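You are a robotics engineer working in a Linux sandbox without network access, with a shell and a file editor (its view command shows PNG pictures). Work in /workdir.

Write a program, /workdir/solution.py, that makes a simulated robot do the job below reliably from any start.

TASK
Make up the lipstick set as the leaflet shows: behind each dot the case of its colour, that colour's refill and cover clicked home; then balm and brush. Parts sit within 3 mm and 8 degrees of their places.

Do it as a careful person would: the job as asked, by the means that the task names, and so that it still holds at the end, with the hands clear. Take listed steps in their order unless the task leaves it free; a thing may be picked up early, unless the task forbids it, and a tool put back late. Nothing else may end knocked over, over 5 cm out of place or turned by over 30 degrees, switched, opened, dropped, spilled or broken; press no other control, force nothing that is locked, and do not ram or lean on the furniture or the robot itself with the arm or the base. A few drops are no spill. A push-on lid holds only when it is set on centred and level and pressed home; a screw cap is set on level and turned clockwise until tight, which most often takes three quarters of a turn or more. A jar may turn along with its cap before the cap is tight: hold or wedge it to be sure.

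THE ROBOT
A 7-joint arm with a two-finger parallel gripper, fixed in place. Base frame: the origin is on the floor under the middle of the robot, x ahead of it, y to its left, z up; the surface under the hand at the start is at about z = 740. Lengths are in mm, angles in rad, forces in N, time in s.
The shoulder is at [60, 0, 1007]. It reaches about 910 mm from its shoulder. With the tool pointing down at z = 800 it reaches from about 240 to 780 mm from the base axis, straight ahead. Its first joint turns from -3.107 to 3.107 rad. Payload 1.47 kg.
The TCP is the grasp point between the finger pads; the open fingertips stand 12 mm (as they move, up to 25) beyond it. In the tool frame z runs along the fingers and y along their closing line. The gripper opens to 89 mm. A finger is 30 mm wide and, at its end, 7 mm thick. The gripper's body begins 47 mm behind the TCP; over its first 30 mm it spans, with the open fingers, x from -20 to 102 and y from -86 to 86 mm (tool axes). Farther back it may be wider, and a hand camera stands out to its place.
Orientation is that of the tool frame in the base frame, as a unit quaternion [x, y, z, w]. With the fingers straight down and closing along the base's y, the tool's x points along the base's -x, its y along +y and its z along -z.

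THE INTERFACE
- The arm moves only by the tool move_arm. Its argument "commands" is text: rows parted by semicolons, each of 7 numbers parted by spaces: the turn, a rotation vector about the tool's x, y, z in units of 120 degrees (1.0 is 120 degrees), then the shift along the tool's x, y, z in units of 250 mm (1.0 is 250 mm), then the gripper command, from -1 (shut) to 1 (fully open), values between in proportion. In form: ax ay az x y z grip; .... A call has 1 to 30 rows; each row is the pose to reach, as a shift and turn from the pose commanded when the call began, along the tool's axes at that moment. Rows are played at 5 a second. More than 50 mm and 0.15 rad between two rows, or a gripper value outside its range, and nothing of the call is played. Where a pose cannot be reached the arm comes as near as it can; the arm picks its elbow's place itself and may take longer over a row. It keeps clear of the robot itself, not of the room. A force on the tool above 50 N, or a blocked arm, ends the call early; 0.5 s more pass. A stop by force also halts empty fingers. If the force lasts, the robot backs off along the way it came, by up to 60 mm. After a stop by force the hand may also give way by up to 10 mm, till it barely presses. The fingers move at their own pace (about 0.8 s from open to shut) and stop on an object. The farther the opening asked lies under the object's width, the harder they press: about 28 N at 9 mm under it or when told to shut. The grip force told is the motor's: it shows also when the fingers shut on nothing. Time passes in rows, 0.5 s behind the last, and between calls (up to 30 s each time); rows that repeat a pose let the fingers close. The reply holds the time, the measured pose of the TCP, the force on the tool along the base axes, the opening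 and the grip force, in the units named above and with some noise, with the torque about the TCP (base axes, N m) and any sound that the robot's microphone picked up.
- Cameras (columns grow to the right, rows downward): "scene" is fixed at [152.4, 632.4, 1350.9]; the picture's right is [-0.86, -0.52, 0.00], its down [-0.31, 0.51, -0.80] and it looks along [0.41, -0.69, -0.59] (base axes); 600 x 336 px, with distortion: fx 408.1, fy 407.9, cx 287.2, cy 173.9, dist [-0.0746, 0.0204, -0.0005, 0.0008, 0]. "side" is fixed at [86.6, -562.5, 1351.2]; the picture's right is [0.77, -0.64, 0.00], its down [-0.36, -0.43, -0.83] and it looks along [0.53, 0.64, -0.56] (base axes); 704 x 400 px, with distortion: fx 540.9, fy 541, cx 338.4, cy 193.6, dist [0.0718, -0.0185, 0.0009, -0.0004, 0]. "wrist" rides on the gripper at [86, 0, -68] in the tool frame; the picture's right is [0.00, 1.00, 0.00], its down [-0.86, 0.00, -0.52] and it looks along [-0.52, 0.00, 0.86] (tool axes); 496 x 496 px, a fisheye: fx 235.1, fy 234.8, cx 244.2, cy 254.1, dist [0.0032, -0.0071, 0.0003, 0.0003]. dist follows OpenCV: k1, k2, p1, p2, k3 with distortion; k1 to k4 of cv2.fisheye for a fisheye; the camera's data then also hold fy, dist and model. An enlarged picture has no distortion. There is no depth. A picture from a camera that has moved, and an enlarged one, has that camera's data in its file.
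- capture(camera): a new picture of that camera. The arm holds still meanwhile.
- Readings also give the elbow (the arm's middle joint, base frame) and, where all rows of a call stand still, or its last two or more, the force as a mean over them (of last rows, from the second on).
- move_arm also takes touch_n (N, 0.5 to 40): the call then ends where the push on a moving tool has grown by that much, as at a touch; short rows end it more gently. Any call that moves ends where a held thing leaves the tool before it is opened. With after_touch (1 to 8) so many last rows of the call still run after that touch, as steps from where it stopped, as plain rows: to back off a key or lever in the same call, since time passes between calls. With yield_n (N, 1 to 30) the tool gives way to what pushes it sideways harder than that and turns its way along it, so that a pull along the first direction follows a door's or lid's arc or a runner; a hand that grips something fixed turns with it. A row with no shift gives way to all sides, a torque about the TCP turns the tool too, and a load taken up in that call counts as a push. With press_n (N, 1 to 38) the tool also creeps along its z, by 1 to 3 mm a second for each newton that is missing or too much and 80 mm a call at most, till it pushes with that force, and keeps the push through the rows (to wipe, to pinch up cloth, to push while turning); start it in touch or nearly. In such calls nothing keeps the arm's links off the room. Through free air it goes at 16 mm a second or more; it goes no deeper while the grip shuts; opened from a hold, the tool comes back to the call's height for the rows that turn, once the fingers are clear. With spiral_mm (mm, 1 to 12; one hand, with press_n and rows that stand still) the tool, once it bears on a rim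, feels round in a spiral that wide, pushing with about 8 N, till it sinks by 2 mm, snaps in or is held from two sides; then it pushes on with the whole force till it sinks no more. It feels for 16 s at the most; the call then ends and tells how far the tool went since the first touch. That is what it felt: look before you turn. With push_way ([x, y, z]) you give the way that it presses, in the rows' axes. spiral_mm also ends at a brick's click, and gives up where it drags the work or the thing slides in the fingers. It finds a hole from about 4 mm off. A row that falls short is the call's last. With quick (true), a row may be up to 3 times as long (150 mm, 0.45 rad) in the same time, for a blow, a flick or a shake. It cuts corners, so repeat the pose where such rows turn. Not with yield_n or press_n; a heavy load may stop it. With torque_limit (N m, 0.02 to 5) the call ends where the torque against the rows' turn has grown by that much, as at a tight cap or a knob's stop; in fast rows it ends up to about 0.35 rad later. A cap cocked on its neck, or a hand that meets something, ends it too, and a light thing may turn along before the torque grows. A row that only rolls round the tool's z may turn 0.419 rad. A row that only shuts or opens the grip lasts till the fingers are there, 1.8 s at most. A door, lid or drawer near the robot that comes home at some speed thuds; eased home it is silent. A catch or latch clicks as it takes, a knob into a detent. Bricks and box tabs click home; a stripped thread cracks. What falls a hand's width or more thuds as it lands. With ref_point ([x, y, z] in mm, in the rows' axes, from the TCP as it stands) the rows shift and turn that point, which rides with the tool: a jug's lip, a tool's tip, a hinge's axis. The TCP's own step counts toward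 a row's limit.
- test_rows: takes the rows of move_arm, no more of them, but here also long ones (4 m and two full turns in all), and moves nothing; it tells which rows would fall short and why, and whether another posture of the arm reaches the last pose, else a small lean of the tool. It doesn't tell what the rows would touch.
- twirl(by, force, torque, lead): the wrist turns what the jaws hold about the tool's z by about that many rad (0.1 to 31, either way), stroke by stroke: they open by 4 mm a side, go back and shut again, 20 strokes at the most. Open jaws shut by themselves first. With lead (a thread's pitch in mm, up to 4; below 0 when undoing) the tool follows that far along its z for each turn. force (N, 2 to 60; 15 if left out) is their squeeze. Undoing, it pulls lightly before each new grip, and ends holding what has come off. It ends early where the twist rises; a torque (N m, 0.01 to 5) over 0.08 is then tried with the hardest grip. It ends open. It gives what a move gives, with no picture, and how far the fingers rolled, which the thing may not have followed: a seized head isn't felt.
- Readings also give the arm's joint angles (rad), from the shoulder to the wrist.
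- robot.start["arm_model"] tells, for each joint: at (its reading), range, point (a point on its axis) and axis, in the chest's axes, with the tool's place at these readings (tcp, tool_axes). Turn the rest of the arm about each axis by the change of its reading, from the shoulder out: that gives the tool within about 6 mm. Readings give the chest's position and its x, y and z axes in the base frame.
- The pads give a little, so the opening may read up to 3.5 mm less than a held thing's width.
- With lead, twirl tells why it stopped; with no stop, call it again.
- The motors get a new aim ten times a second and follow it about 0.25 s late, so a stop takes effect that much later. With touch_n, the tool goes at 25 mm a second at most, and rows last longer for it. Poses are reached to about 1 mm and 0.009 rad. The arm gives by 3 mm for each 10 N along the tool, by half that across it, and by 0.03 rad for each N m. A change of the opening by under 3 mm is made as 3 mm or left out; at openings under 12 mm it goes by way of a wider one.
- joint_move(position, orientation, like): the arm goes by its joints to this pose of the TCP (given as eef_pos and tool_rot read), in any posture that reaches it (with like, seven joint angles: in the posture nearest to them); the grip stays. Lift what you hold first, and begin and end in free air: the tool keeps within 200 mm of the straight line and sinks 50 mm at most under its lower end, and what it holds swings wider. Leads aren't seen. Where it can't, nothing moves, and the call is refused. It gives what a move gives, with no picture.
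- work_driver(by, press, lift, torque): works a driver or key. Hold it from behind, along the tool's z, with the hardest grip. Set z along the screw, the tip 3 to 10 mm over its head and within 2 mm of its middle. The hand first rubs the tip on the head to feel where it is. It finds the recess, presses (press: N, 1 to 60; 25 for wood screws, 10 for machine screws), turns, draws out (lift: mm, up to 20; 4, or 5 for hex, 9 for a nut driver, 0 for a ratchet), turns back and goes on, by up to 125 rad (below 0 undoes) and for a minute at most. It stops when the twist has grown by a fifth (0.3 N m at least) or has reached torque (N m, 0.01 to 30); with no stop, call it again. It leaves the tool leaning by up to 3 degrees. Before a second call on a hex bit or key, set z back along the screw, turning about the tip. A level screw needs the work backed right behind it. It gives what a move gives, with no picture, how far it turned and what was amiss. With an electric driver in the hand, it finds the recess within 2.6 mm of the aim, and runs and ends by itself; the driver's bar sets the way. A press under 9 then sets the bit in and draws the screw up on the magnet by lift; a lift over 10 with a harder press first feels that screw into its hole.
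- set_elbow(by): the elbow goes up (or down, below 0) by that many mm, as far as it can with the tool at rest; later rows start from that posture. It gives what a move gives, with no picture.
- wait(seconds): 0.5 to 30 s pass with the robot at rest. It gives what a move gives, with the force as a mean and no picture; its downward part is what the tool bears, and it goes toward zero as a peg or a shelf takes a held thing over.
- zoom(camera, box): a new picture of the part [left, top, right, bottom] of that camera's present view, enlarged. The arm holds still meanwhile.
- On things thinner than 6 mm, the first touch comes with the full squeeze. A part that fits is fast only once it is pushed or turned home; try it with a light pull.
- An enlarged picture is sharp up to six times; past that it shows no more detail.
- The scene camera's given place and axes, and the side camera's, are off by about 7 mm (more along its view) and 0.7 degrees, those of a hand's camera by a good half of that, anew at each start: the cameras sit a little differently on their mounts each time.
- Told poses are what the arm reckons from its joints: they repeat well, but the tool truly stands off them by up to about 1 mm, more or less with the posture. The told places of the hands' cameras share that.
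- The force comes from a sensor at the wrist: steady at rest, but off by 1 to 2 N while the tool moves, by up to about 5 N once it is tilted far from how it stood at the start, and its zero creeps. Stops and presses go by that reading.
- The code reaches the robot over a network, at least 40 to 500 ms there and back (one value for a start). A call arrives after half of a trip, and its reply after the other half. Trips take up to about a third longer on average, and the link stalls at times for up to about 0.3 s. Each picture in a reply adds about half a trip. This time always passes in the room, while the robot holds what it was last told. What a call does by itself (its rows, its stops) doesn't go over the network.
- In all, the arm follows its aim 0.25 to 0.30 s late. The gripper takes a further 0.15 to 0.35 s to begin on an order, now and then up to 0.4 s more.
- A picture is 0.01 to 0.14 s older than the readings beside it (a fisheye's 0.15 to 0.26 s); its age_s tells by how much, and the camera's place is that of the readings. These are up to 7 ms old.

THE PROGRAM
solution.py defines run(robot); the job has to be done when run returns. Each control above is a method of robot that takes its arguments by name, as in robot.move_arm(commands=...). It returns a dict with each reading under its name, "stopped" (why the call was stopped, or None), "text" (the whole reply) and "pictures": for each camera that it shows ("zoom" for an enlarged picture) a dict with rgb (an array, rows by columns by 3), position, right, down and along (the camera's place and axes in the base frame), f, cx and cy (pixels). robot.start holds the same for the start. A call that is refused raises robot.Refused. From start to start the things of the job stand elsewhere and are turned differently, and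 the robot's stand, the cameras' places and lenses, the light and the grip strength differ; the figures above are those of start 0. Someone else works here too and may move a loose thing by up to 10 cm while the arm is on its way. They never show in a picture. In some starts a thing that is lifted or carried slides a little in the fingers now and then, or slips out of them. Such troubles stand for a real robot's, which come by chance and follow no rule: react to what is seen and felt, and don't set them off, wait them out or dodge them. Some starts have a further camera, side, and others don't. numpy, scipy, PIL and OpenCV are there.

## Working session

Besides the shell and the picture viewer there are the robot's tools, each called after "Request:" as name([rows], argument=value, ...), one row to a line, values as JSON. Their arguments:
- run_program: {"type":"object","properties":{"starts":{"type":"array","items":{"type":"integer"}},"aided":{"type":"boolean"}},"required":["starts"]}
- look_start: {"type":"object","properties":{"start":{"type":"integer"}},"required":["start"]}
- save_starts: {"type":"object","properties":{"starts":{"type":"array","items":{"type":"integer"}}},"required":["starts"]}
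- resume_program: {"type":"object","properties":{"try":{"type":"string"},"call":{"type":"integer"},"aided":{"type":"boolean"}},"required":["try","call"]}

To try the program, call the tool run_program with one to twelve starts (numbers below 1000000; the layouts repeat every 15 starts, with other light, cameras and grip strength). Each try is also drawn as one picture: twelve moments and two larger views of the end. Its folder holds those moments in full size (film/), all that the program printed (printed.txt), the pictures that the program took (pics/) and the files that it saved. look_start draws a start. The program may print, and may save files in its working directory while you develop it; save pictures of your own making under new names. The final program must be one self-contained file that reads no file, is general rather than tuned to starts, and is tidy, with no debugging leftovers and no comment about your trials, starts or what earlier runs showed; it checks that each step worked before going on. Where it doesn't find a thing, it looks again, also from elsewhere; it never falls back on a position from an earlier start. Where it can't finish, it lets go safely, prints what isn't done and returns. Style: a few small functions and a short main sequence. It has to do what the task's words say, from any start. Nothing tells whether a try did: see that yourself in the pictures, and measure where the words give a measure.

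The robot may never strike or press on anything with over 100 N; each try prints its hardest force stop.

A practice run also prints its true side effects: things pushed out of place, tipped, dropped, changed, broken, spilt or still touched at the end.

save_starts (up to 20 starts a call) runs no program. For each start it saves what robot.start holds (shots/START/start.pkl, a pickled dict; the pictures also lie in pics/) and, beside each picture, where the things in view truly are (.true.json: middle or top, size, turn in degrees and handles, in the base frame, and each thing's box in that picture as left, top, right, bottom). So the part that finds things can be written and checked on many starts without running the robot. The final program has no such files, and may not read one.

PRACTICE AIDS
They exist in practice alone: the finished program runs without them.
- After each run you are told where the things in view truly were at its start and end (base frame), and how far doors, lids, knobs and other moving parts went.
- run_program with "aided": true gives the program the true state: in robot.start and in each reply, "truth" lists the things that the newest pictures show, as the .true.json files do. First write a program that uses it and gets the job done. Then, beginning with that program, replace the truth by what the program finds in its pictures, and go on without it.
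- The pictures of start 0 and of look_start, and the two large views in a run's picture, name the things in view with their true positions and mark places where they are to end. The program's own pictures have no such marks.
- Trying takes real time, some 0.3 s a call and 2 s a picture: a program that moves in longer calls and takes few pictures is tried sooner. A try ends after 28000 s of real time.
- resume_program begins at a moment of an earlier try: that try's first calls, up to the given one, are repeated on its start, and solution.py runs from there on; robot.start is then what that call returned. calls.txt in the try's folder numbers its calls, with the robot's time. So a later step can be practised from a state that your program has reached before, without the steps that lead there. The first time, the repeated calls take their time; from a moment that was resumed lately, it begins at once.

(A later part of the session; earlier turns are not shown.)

```bash
cd /workdir; cat src/a_shapes.py src/c_arm.py
```

```text
"""Makes up the lipstick set: cases, refills, covers, then the balm and the brush.

Every thing is a small solid model that is fitted to pictures of the wrist camera. The same
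models give the hand its clearance. Lengths are in mm, poses are 4 x 4 matrices in the base frame.
"""
from contextlib import suppress
from dataclasses import dataclass, replace
from functools import cached_property, lru_cache
from itertools import product

import cv2
import numpy as np
from scipy.ndimage import gaussian_filter1d
from scipy.optimize import linear_sum_assignment
from scipy.spatial.transform import Rotation

# ---------------------------------------------------------------- shapes

TABLE = 740.0
AREA = (220.0, 960.0, -660.0, 620.0)  # the part of the table that is searched: x from, to, y from, to
UP = np.array([0.0, 0.0, 1.0])
COLOURS = ("purple", "orange", "pink", "red")
NONE, BODY, GOLD, BORE, BLACK, MINT, HAIR, TOP, SIDE, HOLE, DOT = range(11)

# Turned parts, from foot to top: (height, radius, material up to the next point).
PROFILES = {
    "case": [(.02, 0, BODY), (0, 10, BODY), (.5, 10.5, BODY), (34.5, 10.5, GOLD), (38, 10.5, BODY),
             (39, 10.5, BODY), (39.98, 9.5, BODY), (40, 7.9, BODY), (38.5, 6.4, BORE), (38.48, 0, NONE)],
    "refill": [(.02, 0, GOLD), (0, 5, GOLD), (1, 6, GOLD), (17, 6, BODY), (17.02, 8, BODY), (37, 8, BODY),
               (37.02, 5.8, BODY), (47.5, 5.8, BODY), (53.8, 3.2, BODY), (55, 1.5, BODY), (55.02, 0, NONE)],
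    "cover": [(.04, 0, BORE), (.02, 8.6, BODY), (0, 10.5, BODY), (1, 10.5, GOLD), (4.2, 10.5, BODY),
              (43.5, 10.5, BODY), (45, 9.3, BODY), (45.02, 0, NONE)],
    "balm": [(.02, 0, MINT), (0, 15.2, MINT), (.8, 16, MINT), (24, 16, GOLD), (34.8, 16, GOLD),
             (36, 14.8, GOLD), (36.02, 0, NONE)],
    "brush": [(.02, 0, BLACK), (0, 5, BLACK), (1, 6, BLACK), (62, 6, BLACK), (70, 4.5, GOLD),
              (88, 3.4, HAIR), (94, 3.6, HAIR), (101, .6, HAIR), (101.02, 0, NONE)],
}
PROFILES = {kind: np.array(points, float) for kind, points in PROFILES.items()}
BOXES = {"stand": (210, 110, 30), "holder": (250, 60, 24), "leaflet": (420, 297, 1)}
LEAFLET_SLOPE = np.radians(63)
HOLDER_FLOOR = {"refill": 7.0, "brush": 5.0}
HOLDER_SLOTS = (-100, -50, 0, 50, 100)
STAND_FLOOR = 12.0
SLEEVE_TOP = 37.0
ON_CASE = {"refill": 23.0, "cover": 40.0}  # the height of their feet in a case
ROW = (75, 25, -25, -75)
HOLES = [(x, -14, 11) for x in ROW] + [(50, 28, 16.5), (-50, 30, 6.5)]  # x, y, radius
DOTS = [(x, -41, 7.5) for x in ROW]
MARKS = {"stand": [(*hole, HOLE) for hole in HOLES] + [(*dot, DOT) for dot in DOTS],
         "holder": [(x, 0, 6.5, HOLE) for x in HOLDER_SLOTS]}
PARTS = [*product(("case", "refill", "cover"), COLOURS), ("balm", ""), ("brush", "")]  # in the leaflet's order


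def unit(v):
    return v / np.maximum(np.linalg.norm(v, axis=-1, keepdims=True), 1e-12)


def pose(p=(0, 0, 0), turn=(0, 0, 0)):
    """The pose at p, turned by a rotation vector or matrix."""
    T = np.eye(4)
    T[:3, :3] = turn if np.ndim(turn) == 2 else Rotation.from_rotvec(turn).as_matrix()
    T[:3, 3] = p
    return T


def inverse(T):
    return pose(-T[:3, :3].T @ T[:3, 3], T[:3, :3].T)


def apply(T, points):
    return np.asarray(points, float) @ T[:3, :3].T + T[:3, 3]


def raised(T, height):
    return pose(UP * height) @ T


def turned_about(point, turn):
    return pose(point, turn) @ pose(-np.asarray(point, float))


def rotvec(R):
    return Rotation.from_matrix(R[:3, :3]).as_rotvec()


def heading(yaw):
    return np.array([np.cos(yaw), np.sin(yaw), 0.0])


def bearing(v):
    return np.arctan2(v[1], v[0])


def wrapped(angle):
    return (angle + np.pi) % (2 * np.pi) - np.pi


@dataclass(eq=False)
class Thing:
    """A turned part or a box; its origin is the middle of its foot and z runs to its top."""
    kind: str
    T: np.ndarray
    colour: str = ""
    size: tuple = None

    @property
    def key(self):
        return self.kind, self.colour

    @property
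    def name(self):
        return f"{self.colour} {self.kind}".strip()

    @property
    def box(self):
        return np.array(self.size or BOXES[self.kind], float)

    @property
    def turned(self):
        return self.kind in PROFILES

    @property
    def length(self):
        return PROFILES[self.kind][:, 0].max() if self.turned else self.box[2]

    @property
    def radius(self):
        return PROFILES[self.kind][:, 1].max() if self.turned else np.hypot(*self.box[:2]) / 2

    @property
    def foot(self):
        return self.T[:3, 3]

    @property
    def axis(self):
        return self.T[:3, 2]

    @property
    def middle(self):
        return self.at(self.length / 2)

    @property
    def top(self):
        """The height of its highest point."""
        return max(self.foot[2], self.at(self.length)[2]) + self.radius * self.turned * np.hypot(*self.axis[:2])

    @property
    def lying(self):
        return abs(self.axis[2]) < .7

    @property
    def leaning(self):
        return .03 < abs(self.axis[2]) < .998

    def at(self, height):
        return self.foot + self.axis * height

    def moved(self, motion):
        return replace(self, T=motion @ self.T)


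def part_at(kind, colour, middle, axis):
    across = unit(np.cross(axis, (0, 1, 0) if abs(axis[2]) > .7 else UP))
    T = pose(middle, np.column_stack([across, np.cross(axis, across), axis]))
    return Thing(kind, T @ pose((0, 0, -PROFILES[kind][:, 0].max() / 2)), colour)


def reversed_part(part):
    return part_at(*part.key, part.middle, -part.axis)


def tip_reach(gap):
    """How far the fingertips stand beyond the TCP at this opening."""
    return np.interp(gap, (0, 15, 25, 40, 60, 89), (24.5, 25.2, 25.1, 24.2, 21.1, 12.3))


def hand_boxes(gap):
    """The hand in the tool frame, as rows of x from, to, y from, to, z from, to."""
    half, tip = gap / 2, tip_reach(gap)
    finger = [(-16, 16, half, half + 7, tip - 42, tip),
              (-8, 8, half + 7, half + 14, tip - 42, tip - 7),
              (-14, 14, half + 3, half + 20, -50, tip - 38),
              (-7, 7, half + 20, half + 36, -52, tip - 47),
              (-7, 7, half + 36, min(half + 53, 87), -75, tip - 56 - gap / 8)]
    mirrored = [(a, b, -d, -c, e, f) for a, b, c, d, e, f in finger]
    body = [(-25, 31, -52, 52, -85, -46), (-38, 38, -52, 52, -190, -85), (-57, -30, -18, 18, -123, -81)]
    camera = [(87, 104, -14, 14, -80, -65), (74, 111, -14, 14, -102, -72), (30, 85, -7, 7, -128, -86)]
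    return np.array(finger + mirrored + body + camera, float)


def hand_things(tool, gap):
    """What the wrist camera can see of the hand."""
    return [Thing("hand", tool @ pose(((a + b) / 2, (c + d) / 2, e)), size=(b - a, d - c, f - e))
            for a, b, c, d, e, f in hand_boxes(gap)[:12]]


def hit_turned(profile, eye, rays):
    z0, r0, material = profile[:-1].T
    z1, r1, _ = profile[1:].T
    slope = (r1 - r0) / (z1 - z0)
    r_eye = r0 + slope * (eye[2] - z0)
    x, y, z = rays.T[:, :, None]
    a = x * x + y * y - (slope * z) ** 2
    b = x * eye[0] + y * eye[1] - slope * z * r_eye
    square = b * b - a * (eye[0] ** 2 + eye[1] ** 2 - r_eye ** 2)
    root = np.sqrt(np.maximum(square, 0))
    t = np.stack([-b - root, -b + root]) / np.where(a == 0, 1e-12, a)
    height = eye[2] + t * z
    t = np.where((square >= 0) & (t > 0) & ((height - z0) * (height - z1) <= 0), t, np.inf).min(0)
    return t.min(1), material.astype(int)[t.argmin(1)]


def hit_box(thing, eye, rays):
    size = thing.box
    corners = np.array([[-.5, -.5, 0], [.5, .5, 1]]) * size
    t = (corners[:, None] - eye) / np.where(rays == 0, 1e-12, rays)
    enter, leave = t.min(0).max(1), t.max(0).min(1)
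    point = eye + rays * enter[:, None]
    material = np.where(point[:, 2] > size[2] - 1e-6, TOP, SIDE)
    for x, y, r, mark in MARKS.get(thing.kind, ()):
        material[(material == TOP) & (np.hypot(point[:, 0] - x, point[:, 1] - y) < r)] = mark
    return np.where((enter < leave) & (enter > 0), enter, np.inf), material


def cast(things, eye, rays):
    """For each ray: the distance to the first thing that it meets, that thing's index, the material."""
    depth = np.full(len(rays), np.inf)
    index, material = np.full(len(rays), -1), np.zeros(len(rays), int)
    for i, thing in enumerate(things):
        to = thing.middle - eye
        near = np.flatnonzero(to @ to - (rays @ to) ** 2 < thing.radius ** 2 + thing.length ** 2 / 4)
        if not len(near):
            continue
        local = apply(inverse(thing.T), eye), rays[near] @ thing.T[:3, :3]
        t, m = hit_turned(PROFILES[thing.kind], *local) if thing.turned else hit_box(thing, *local)
        first = t < depth[near]
        depth[near[first]], index[near[first]], material[near[first]] = t[first], i, m[first]
    return depth, index, material


def distance_to(thing, points):
    """Distance of points from a thing, negative inside. The room under the leaflet counts as taken."""
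    local = apply(inverse(thing.T), points)
    if thing.turned:
        reach = np.column_stack([np.hypot(local[:, 0], local[:, 1]) - thing.radius,
                                 abs(local[:, 2] - thing.length / 2) - thing.length / 2])
    else:
        reach = abs(local - (0, 0, thing.length / 2)) - thing.box / 2
        if thing.kind == "leaflet":
            reach[:, 2] = local[:, 2]
    return np.linalg.norm(np.maximum(reach, 0), axis=1) + np.minimum(reach.max(1), 0)




# ---------------------------------------------------------------- the arm

class Setback(Exception):
    """A step did not go as planned."""


class Blocked(Setback):
    """No grip reaches a part."""


class Lost(Setback):
    """The stand or the holder has to be searched for."""


OPEN, SHUT = 89.0, 0.0
SHOULDER = np.array([60.0, 0.0, 1007.0])
UPPER_ARM, FOREARM, FOREARM_KINK, WRIST_BACK, WRIST_OFFSET = 297.7, 351.2, .2225, 247.0, 76.0
ELBOW_UP = [0, 0, 0, 1.8, 0, 1.3, 0]
RESTS = [[460, 0, 1020], [540, 0, 1000], [460, 0, 970], [590, 0, 1000]]
OUTWARD_GIVE = .4  # how far the arm gives outward for each mm that it gives upward


def tool_pose(p, yaw=0.0, pitch=0.0, roll=0.0):
    """The tool pointing down with its camera toward yaw, leaned sideways by roll and camera up by pitch."""
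    return pose(p, Rotation.from_euler("ZXY", (yaw, roll, -pitch)).as_matrix() * (1, -1, -1))


def tool_angles(tool):
    yaw, roll, dip = Rotation.from_matrix(tool[:3, :3] * (1, -1, -1)).as_euler("ZXY")
    return np.array([yaw, -dip, roll])


def wrist(tool):
    """With the elbow up: the wrist's centre, its distance from the shoulder, its bend and its roll."""
    x, y, z, tcp = tool[:3].T
    centre = tcp - WRIST_BACK * z
    for _ in range(5):
        to, reach = unit(centre - SHOULDER), np.linalg.norm(centre - SHOULDER)
        cosine = (FOREARM ** 2 + reach ** 2 - UPPER_ARM ** 2) / (2 * FOREARM * reach)
        dip = np.arccos(np.clip(cosine, -1, 1)) + FOREARM_KINK
        forearm = np.cos(dip) * to + np.sin(dip) * unit(to * to[2] - UP)
        out = unit(forearm - z * (forearm @ z))
        centre = tcp - WRIST_BACK * z - WRIST_OFFSET * out
    outward = unit((centre - SHOULDER) * (1, 1, 0))
    flipped = out @ outward < 0 and abs(out @ np.cross(UP, outward)) < .5 and forearm @ z > .7
    return centre, reach, np.arccos(forearm @ z) * (-1 if flipped else 1), np.arctan2(out @ y, out @ x)


def between(start, end, share):
    turn = Rotation.from_rotvec(share * rotvec(inverse(start) @ end)).as_matrix()
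    return pose(start[:3, 3] + share * (end[:3, 3] - start[:3, 3]), start[:3, :3] @ turn)


def apart(a, b):
    """The distance and the angle between two poses."""
    return np.linalg.norm(a[:3, 3] - b[:3, 3]), np.linalg.norm(rotvec(inverse(a) @ b))


def in_steps(start, poses, step):
    steps = []
    for a, b in zip([start, *poses], poses):
        distance, angle = apart(a, b)
        count = int(np.ceil(max(distance / step, angle / .14, 1e-6)))
        steps += [between(a, b, (i + 1) / count) for i in range(count)]
    return steps


class Arm:
    """Moves the robot by poses, and keeps track of the pose that it was last told."""

    def __init__(self, robot):
        self.robot, self.opening, self.heard, self.twisted = robot, OPEN, "", True
        self.note(robot.start)
        self.aim = self.tool

    def note(self, reply):
        self.tool = pose(reply["eef_pos"], Rotation.from_quat(reply["tool_rot"]).as_matrix())
        self.gap, self.force = reply["finger_gap"], np.array(reply["force"])
        swing, _, upper_roll, _, lower_roll, bend, _ = reply["joint angles"]
        self.twisted |= max(abs(swing), abs(upper_roll)) > 1.9 or bend < 0 and abs(lower_roll) > 1.3
        self.heard += str(reply.get("heard") or "")

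    def call(self, control, **arguments):
        try:
            return getattr(self.robot, control)(**arguments)
        except self.robot.Refused as refusal:
            raise Setback(f"{control} was refused: {refusal}") from refusal

    def send(self, poses, **options):
        """One call with a row for each pose. Gives the reason why it was stopped, if it was."""
        steps = [inverse(self.aim) @ T for T in poses]
        rows = [[*rotvec(T) / np.radians(120), *T[:3, 3] / 250, 2 * self.opening / OPEN - 1] for T in steps]
        text = ";".join(" ".join(f"{value:.5f}" for value in row) for row in rows)
        reply = self.call("move_arm", commands=text, **options)
        self.note(reply)
        self.aim = self.tool if "measured" in (reply["stopped"] or "") else poses[-1]
        return reply["stopped"]

    def play(self, poses, **options):
        """One call in free air or up to a touch. Tells whether it ran to its end."""
        way = unit(poses[-1][:3, 3] - self.aim[:3, 3])
        stopped = self.send(poses, **options)
        if stopped:
            self.aim = pose(way * (way @ (self.tool[:3, 3] - self.aim[:3, 3]))) @ self.aim
        distance, angle = apart(self.aim, self.tool)
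        astray = distance > 3.5 or angle > .035
        self.aim = between(self.aim, self.tool, 1 if astray else .2)
        self.twisted |= astray and not stopped
        return not (stopped or astray)

    def move(self, *poses, step=45.0, **options):
        """Goes through poses and comes to rest. Tells whether it got there."""
        steps = in_steps(self.aim, list(poses), step) + [poses[-1]]
        size = 30 if step < 10 else 20
        return all(self.play(steps[i:i + size], **options) for i in range(0, len(steps), size))

    def go(self, *poses, **options):
        if not self.move(*poses, **options):
            raise Setback("the arm was stopped on its way")

    def feel_down(self, depth):
        """Goes down gently. Tells whether it touched something."""
        return not self.move(raised(self.aim, -depth), step=2.0, touch_n=3.5)

    def feel_round(self, width):
        """Searches for an opening under the held part; if there is none, backs off."""
        if not self.send([self.aim] * 5, press_n=7.0, spiral_mm=width, push_way=list(-self.aim[2, :3])):
            self.send([raised(self.aim, 7)] * 3)
< truncated 31 characters >l

    def press(self, limit):
        """Pushes down till something snaps, keeping in line as the arm gives. Tells the last force."""
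        start, zero, self.heard = self.tool[:3, 3], self.force, ""
        ahead = -2.5 * (UP + OUTWARD_GIVE * heading(bearing(start - SHOULDER)))
        for _ in range(10):
            moved, force = self.tool[:3, 3] - start, self.force - zero
            if "snap" in self.heard or force[2] > limit or moved[2] < -6:
                break
            if self.send([pose(ahead + (.15 * force - .7 * moved) * (1, 1, 0)) @ self.aim] * 2):
                break
        self.send([self.tool] * 2)
        return force[2]

    def set_opening(self, opening):
        self.opening = opening
        self.play([self.aim] * 3)

    def wait(self, seconds):
        self.note(self.call("wait", seconds=seconds))

    def straighten(self):
        """Rises, and goes by its joints to a pose with the elbow up. Tells whether there was a way."""
        self.move(raised(self.aim, max(0, 970 - self.aim[2, 3])))
        for place in RESTS:
            with suppress(Setback):
                self.note(self.call("joint_move", position=place, orientation=[1, 0, 0, 0], like=ELBOW_UP))
                self.aim, self.twisted = self.tool, False
                break
        return not self.twisted


# ---------------------------------------------------------------- grips and ways

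WALL = 1000.0
PAD = 15.5  # half a finger's width
END_GRIP = {"case": 24, "refill": 20.5, "cover": 18, "balm": 23, "brush": 45}  # fingertips over the foot
SIDE_GRIP = {"case": 30, "refill": 29, "cover": 30, "balm": 28, "brush": 45}  # a finger's corner over the foot
BARREL = {"case": (1, 39), "refill": (17, 37), "cover": (1, 43), "balm": (1, 35), "brush": (1, 62)}  # widest from, to
SPINS = [pose(turn=UP * angle) for angle in np.radians(np.arange(0, 360, 15))]
BALL = 55 * unit(np.array([p for p in product((-1, 0, 1), repeat=3) if any(p)], float))


def wide(part):
    """The opening with which a part is met and left."""
    return 2 * part.radius + 11


def box_points(box, spacing):
    axes = [np.linspace(a, b, 2 + int((b - a) / spacing)) for a, b in np.reshape(box, (3, 2))]
    points = np.stack(np.meshgrid(*axes), -1).reshape(-1, 3)
    return points[(points[:, :, None] == np.reshape(box, (3, 2))).any((1, 2))]


@lru_cache
def hand_points(gap):
    """Points on the pads, and on the rest of the hand, in the tool frame."""
    boxes = [box_points(box, 6 if box[5] > -45 else 10) for box in hand_boxes(gap)]
    points = np.concatenate(boxes + [box_points((-42, 42, -42, 42, -290, -190), 20)])
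    pads = points[:, 2] > tip_reach(gap) - 30
    return points[pads], points[~pads]


def clearance(points, things):
    near = [t for t in things if not t.turned or
            (np.abs(points - t.middle).max(1) < t.length / 2 + 30).any()]
    return min([WALL - points[:, 0].max()] + [distance_to(t, points).min() for t in near])


def strain(tool):
    """How awkward a pose is for the arm; infinite where the arm can't take it."""
    _, reach, bend, roll = wrist(tool)
    if not 170 < reach < 638 or not .15 < bend < 2.8 or abs(roll) > 2.7:
        return np.inf
    return max(0, reach - 610) / 10 + 5 * max(0, .45 - bend) + roll ** 2 / 8 + 3 * abs(tool[2, 1])


def cost(tool, part, things):
    """How poor a pose of the tool is for taking or leaving a part; infinite where it won't do."""
    awkward = max(strain(tool), strain(raised(tool, 100)))
    if awkward == np.inf:
        return awkward
    pads, rest = (apply(tool, points) for points in hand_points(wide(part)))
    rest = np.concatenate([rest, wrist(tool)[0] + BALL])
    base = [t for t in things if t.kind in MARKS and t.top < part.middle[2] + 5 and under(part.middle, [t])]
    obstacles = [t for t in things if t not in base and np.linalg.norm((t.middle - part.middle)[:2]) > 5]
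    if min(clearance(pads, base), pads[:, 2].min() - TABLE) < .5:
        return np.inf
    room = min(clearance(pads, obstacles), clearance(rest, obstacles + base), rest[:, 2].min() - TABLE)
    eye = apply(tool, NOMINAL_MOUNT[:3, 3])
    sight = part.at(0 if part.lying else 20) - eye
    hidden = cast(obstacles, eye, unit(sight)[None])[0][0] < np.linalg.norm(sight)
    return awkward + max(0, 14 - room) ** 2 / 20 + 3 * hidden if room > 2.5 else np.inf


def best_pose(part, grip, things, all_round=False):
    """The cost and the best pose of the tool for a grip. It may go round a part that stands, or if so told."""
    tools = [part.T @ spin @ grip for spin in SPINS[:1 if part.lying and not all_round else None]]
    return min(((cost(tool, part, things), tool) for tool in tools), key=lambda option: option[0])


def end_grip(part, lean, higher=0):
    """The tool in the frame of a part that it holds from the top."""
    height = END_GRIP[part.kind] + higher + PAD * abs(np.sin(lean))
    return tool_pose(UP * height, 0, lean) @ pose((0, 0, -tip_reach(2 * part.radius)))


def side_grip(part, side, lean, roll=0.0):
    """The tool in the frame of a lying part, leaning from its top's end, the pads just off the table."""
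    T = pose(turn=UP * roll) @ tool_pose((0, 0, 0), side * np.pi / 2, side * (np.pi / 2 - lean))
    tip, share = tip_reach(2 * part.radius), np.clip(lean / .45, -1, 1)
    corners = apply(T, list(product((PAD, -PAD), np.array([1, -1]) * (wide(part) / 2 + 7), [tip])))
    inward = pose(turn=UP * roll)[:3, 1]
    anchor = apply(T, (PAD * np.sign(T[:3, 0] @ inward) * abs(share), 0, tip))
    along = part.length / 2 + share * (SIDE_GRIP[part.kind] - part.length / 2)
    return pose(inward * (part.radius - 1.2 - corners[:, 1].max()) / inward[1] + UP * (along - anchor[2])) @ T


def righting_grips(part):
    """Grips, with their costs, in which a lying part can be stood on its foot."""
    return [(abs(lean - 45) / 10, side_grip(part, side, np.radians(lean)))
            for side in (1, -1) for lean in range(30, 66, 5)]


def end_grips(part):
    """Grips, with their costs, in which a part that stands can be put into its seat."""
    return [(abs(lean) / 5 + higher, end_grip(part, np.radians(lean), higher))
            for higher in (0, 5) for lean in (0, 8, -8, 15, -15, 22, -22, 30, -30)]


def relay_grips(part):
    """Grips, with their costs, in which a part that lies or stands on its head can be laid elsewhere."""
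    leans = [(lean, 0) for lean in range(-55, 41, 5) if part.lying or lean <= -30]
    leans += list(product((-20, 0, 20), (7, -7, 11, -11, 14, -14, 17, -17))) * bool(part.lying)
    grips = [(abs(lean) / 10 + abs(roll) / 2, side_grip(part, side, *np.radians((lean, roll))))
             for side in (1, -1) for lean, roll in leans]
    offsets = [way * (part.length / 2 + PAD - held) for way in (1, -1) for held in (27, 19, 14, 11, 8.5)]
    shifted = [(abs(along) / 3, raised(side_grip(part, side, 0, np.radians(roll)), along))
               for side in (1, -1) for along in offsets for roll in (0, 12, -12)]
    return grips + shifted * bool(part.lying)


def odd_grips(part):
    """Grips from any side, with their costs, that have at least a short stretch of a part between the pads."""
    (low, high), tip, grips = BARREL[part.kind], tip_reach(2 * part.radius), []
    heights = low + 1, low + 8, (low + high) / 2, high - 8, high - 1
    for lean, height, across in product(np.radians(range(0, 360, 15)), heights, (0, -11, 11)):
        grip = tool_pose(UP * height, 0, lean) @ pose((across, 0, 4 - tip))
        x, _, z = apply(inverse(grip), UP * np.arange(low, high)[:, None]).T
        stretch = np.count_nonzero((abs(x) < PAD - 2) & (z < tip - 1.5) & (z > tip - 35))
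        if stretch >= 8 and apply(inverse(grip), UP * part.length)[2] > -40:
            grips.append((max(0, 20 - stretch) / 2 + abs(across) / 5, grip))
    return grips


def best_transfer(part, goals, grips, things, all_round=False):
    """The best way to bring a part to one of some goals: its cost, the tool's pose at the part, the goal."""
    best = (np.inf, None, None)
    for extra, grip in sorted(grips, key=lambda option: option[0]):
        first, tool = best_pose(part, grip, things, all_round) if extra < best[0] - 1 else (np.inf, None)
        for rank, goal in enumerate(goals):
            if extra + first + rank / 2 < best[0] - 1:
                total = extra + first + rank / 2 + best_pose(goal, grip, things, all_round)[0]
                best = min(best, (total, tool, goal), key=lambda option: option[0])
    return best


def free_spots(near, things, count=8):
    """Places on the table with room around them and in easy reach, the nearest first."""
    x, y = np.mgrid[400:661:20, -460:461:20]
    spots = np.column_stack([x.ravel(), y.ravel(), 0 * x.ravel() + TABLE])
    room = np.min([distance_to(t, spots + UP * 15) for t in things], axis=0)
    order = np.linalg.norm(spots - near, axis=1) + 6 * np.maximum(0, 90 - room)
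    chosen = []
    for i in np.argsort(order):
        if room[i] > 40 and np.linalg.norm((spots[i] - SHOULDER)[:2]) < 620 and len(chosen) < count:
            chosen += [spots[i]] * all(np.linalg.norm(spots[i] - other) > 55 for other in chosen)
    return chosen


def standing_places(part, things):
    return [part_at(*part.key, spot + UP * part.length / 2, UP) for spot in free_spots(part.middle, things)]


def lying_places(part, things):
    """Poses on the table from which a part is easily stood up."""
    places = [part_at(*part.key, spot + UP * part.radius, heading(bearing(spot - SHOULDER) + turn))
              for spot in free_spots(part.middle, things) for turn in np.radians((90, -90, 60, -60, 120, -120))]
    grips = [side_grip(part, side, np.radians(40)) for side in (1, -1)]
    return [place for place in places if min(cost(place.T @ grip, place, things) for grip in grips) < 2]


def resting_places(part, things, count=None):
    """Poses on the table in all postures, the most useful first."""
    upright = standing_places(part, things)[:count]
    upended = [reversed_part(place) for place in upright if part.kind not in HOLDER_FLOOR]
    return upright + lying_places(part, things)[:count] + upended


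def plan(part, seat, things):
    """The tool's pose at a part, and the goal of its next move: its seat, or else a better posture."""
    options = [(np.inf, None, None)]
    if part.axis[2] > .7:
        goals = standing_places(part, things) if part.leaning else [seat]
        options.append(best_transfer(part, goals, end_grips(part), things))
    else:
        if part.lying:
            options.append(best_transfer(part, standing_places(part, things), righting_grips(part), things))
        if options[-1][0] > 9:
            total, tool, goal = best_transfer(part, lying_places(part, things), relay_grips(part), things)
            options.append((total + 9, tool, goal))
    total, tool, goal = min(options, key=lambda option: option[0])
    if total == np.inf:
        total, tool, goal = best_transfer(part, resting_places(part, things, 3), odd_grips(part), things, True)
    if total == np.inf:
        raise Blocked(f"no grip reaches the {part.name}")
    return tool, goal


def freeing_stroke(part, things):
    """A pose of the shut fingers on a lying part, and their shift, that roll or drag it into the open."""
    points, strokes = np.concatenate(hand_points(SHUT)), []
    top = part.at(np.mean(BARREL[part.kind])) + UP * part.radius
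    for quarter, side in product(range(4), (1, -1)):
        way, rolls = heading(bearing(part.axis) + quarter * np.pi / 2), quarter % 2
        rooms = [clearance(part_points(part) + way * step + UP * 3, things) for step in (4, 12, 24, 36)]
        aheads, pitches = ((-8, -4, 0, 4, 7, 10), (0, .12, -.12, .24, -.24)) if rolls else ((0, 7, 14, 20), [0])
        for ahead, pitch, lean in product(aheads, pitches, (0, .25, -.25, .5, -.5)):
            tool = tool_pose(top + UP * 7 * abs(np.sin(lean)), bearing(way * side), pitch, lean)
            tool = tool @ pose((ahead * side, 0, -tip_reach(SHUT)))
            shift = (PAD - ahead) * (way + side * tool[:3, 0]) if rolls else way * 35
            total = strain(tool) + ahead / 2 + 6 * abs(lean) + 20 * abs(pitch) - min(rooms[-1], 40) / 3
            if min(rooms[:2]) > (1 if rolls else -1.5):
                strokes.append((total + 8 * (not rolls), tool, shift))
    for total, tool, shift in sorted(strokes, key=lambda stroke: stroke[0]):
        room = min(clearance(apply(tool, points) + shift * share, things) for share in (0, .5, 1))
        if total < np.inf and room > 1.5:
            return tool, shift
    raise Setback(f"the {part.name} is wedged in")


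def overhead(tool, things, held=None):
    """A pose of the tool raised till the fingers, and what they hold, are over all that stands near."""
    points = hand_points(OPEN / 2)[0]
    lowest = apply(tool, np.concatenate([points, part_points(held)]) if held else points)[:, 2].min()
    tops = [t.top for t in things if t.turned and np.linalg.norm((t.middle - tool[:3, 3])[:2]) < 75]
    return raised(tool, max(0, max(tops + [TABLE + 45]) + 18 - lowest))


def route(start, end, lift, pull, laps):
    """Poses from start to end: up by lift, across while drawn in and straightened by pull, and down."""
    angles, turn = tool_angles(start), wrapped(tool_angles(end) - tool_angles(start)) + (2 * np.pi * laps, 0, 0)
    count = 1 + int(max((apart(start, end)[0] + pull) / 40, np.linalg.norm(turn) / .13))
    poses = []
    for share in np.linspace(0, 1, count + 1):
        bulge, p = np.sin(np.pi * share), start[:3, 3] + share * (end[:3, 3] - start[:3, 3])
        x, y, _ = p - pull * bulge * heading(bearing(p - SHOULDER))
        yaw, *leans = angles + share * turn
        leans = np.array(leans) * (1 - bulge * (pull > 0))
        poses.append(tool_pose((x, y, max(start[2, 3], end[2, 3]) + lift), yaw, *leans))
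    return poses + [end]


def within_reach(tool):
    _, reach, bend, roll = wrist(tool)
    return 150 < reach < 644 and bend > .08 and abs(roll) < 2.85


def clear_route(start, end, things, gap, held=None):
    """The lowest and straightest route that the arm can take and that keeps clear of things."""
    points = np.concatenate([*hand_points(gap), *([part_points(held)] if held else [])])

    def room(tool):
        return clearance(np.concatenate([apply(tool, points), wrist(tool)[0] + BALL]), things)
    enough, best = min(15, room(start) - 1, room(end) - 1), (min(4, room(start) - 1), None)
    for lift, pull in sorted(product((0, 20, 45, 75, 110), (0, 50, 120, 200)), key=sum):
        for laps in (0, 1, -1):
            poses = route(start, end, lift, pull, laps)
            if all(within_reach(tool) for tool in poses[1:-1]):
                least = min(room(tool) for tool in in_steps(poses[0], poses[1:], 20))
                if least >= enough:
                    return poses
                best = max(best, (least, poses), key=lambda option: option[0])
    if best[1] is None:
        raise Setback("no clear way")
    return best[1]
```

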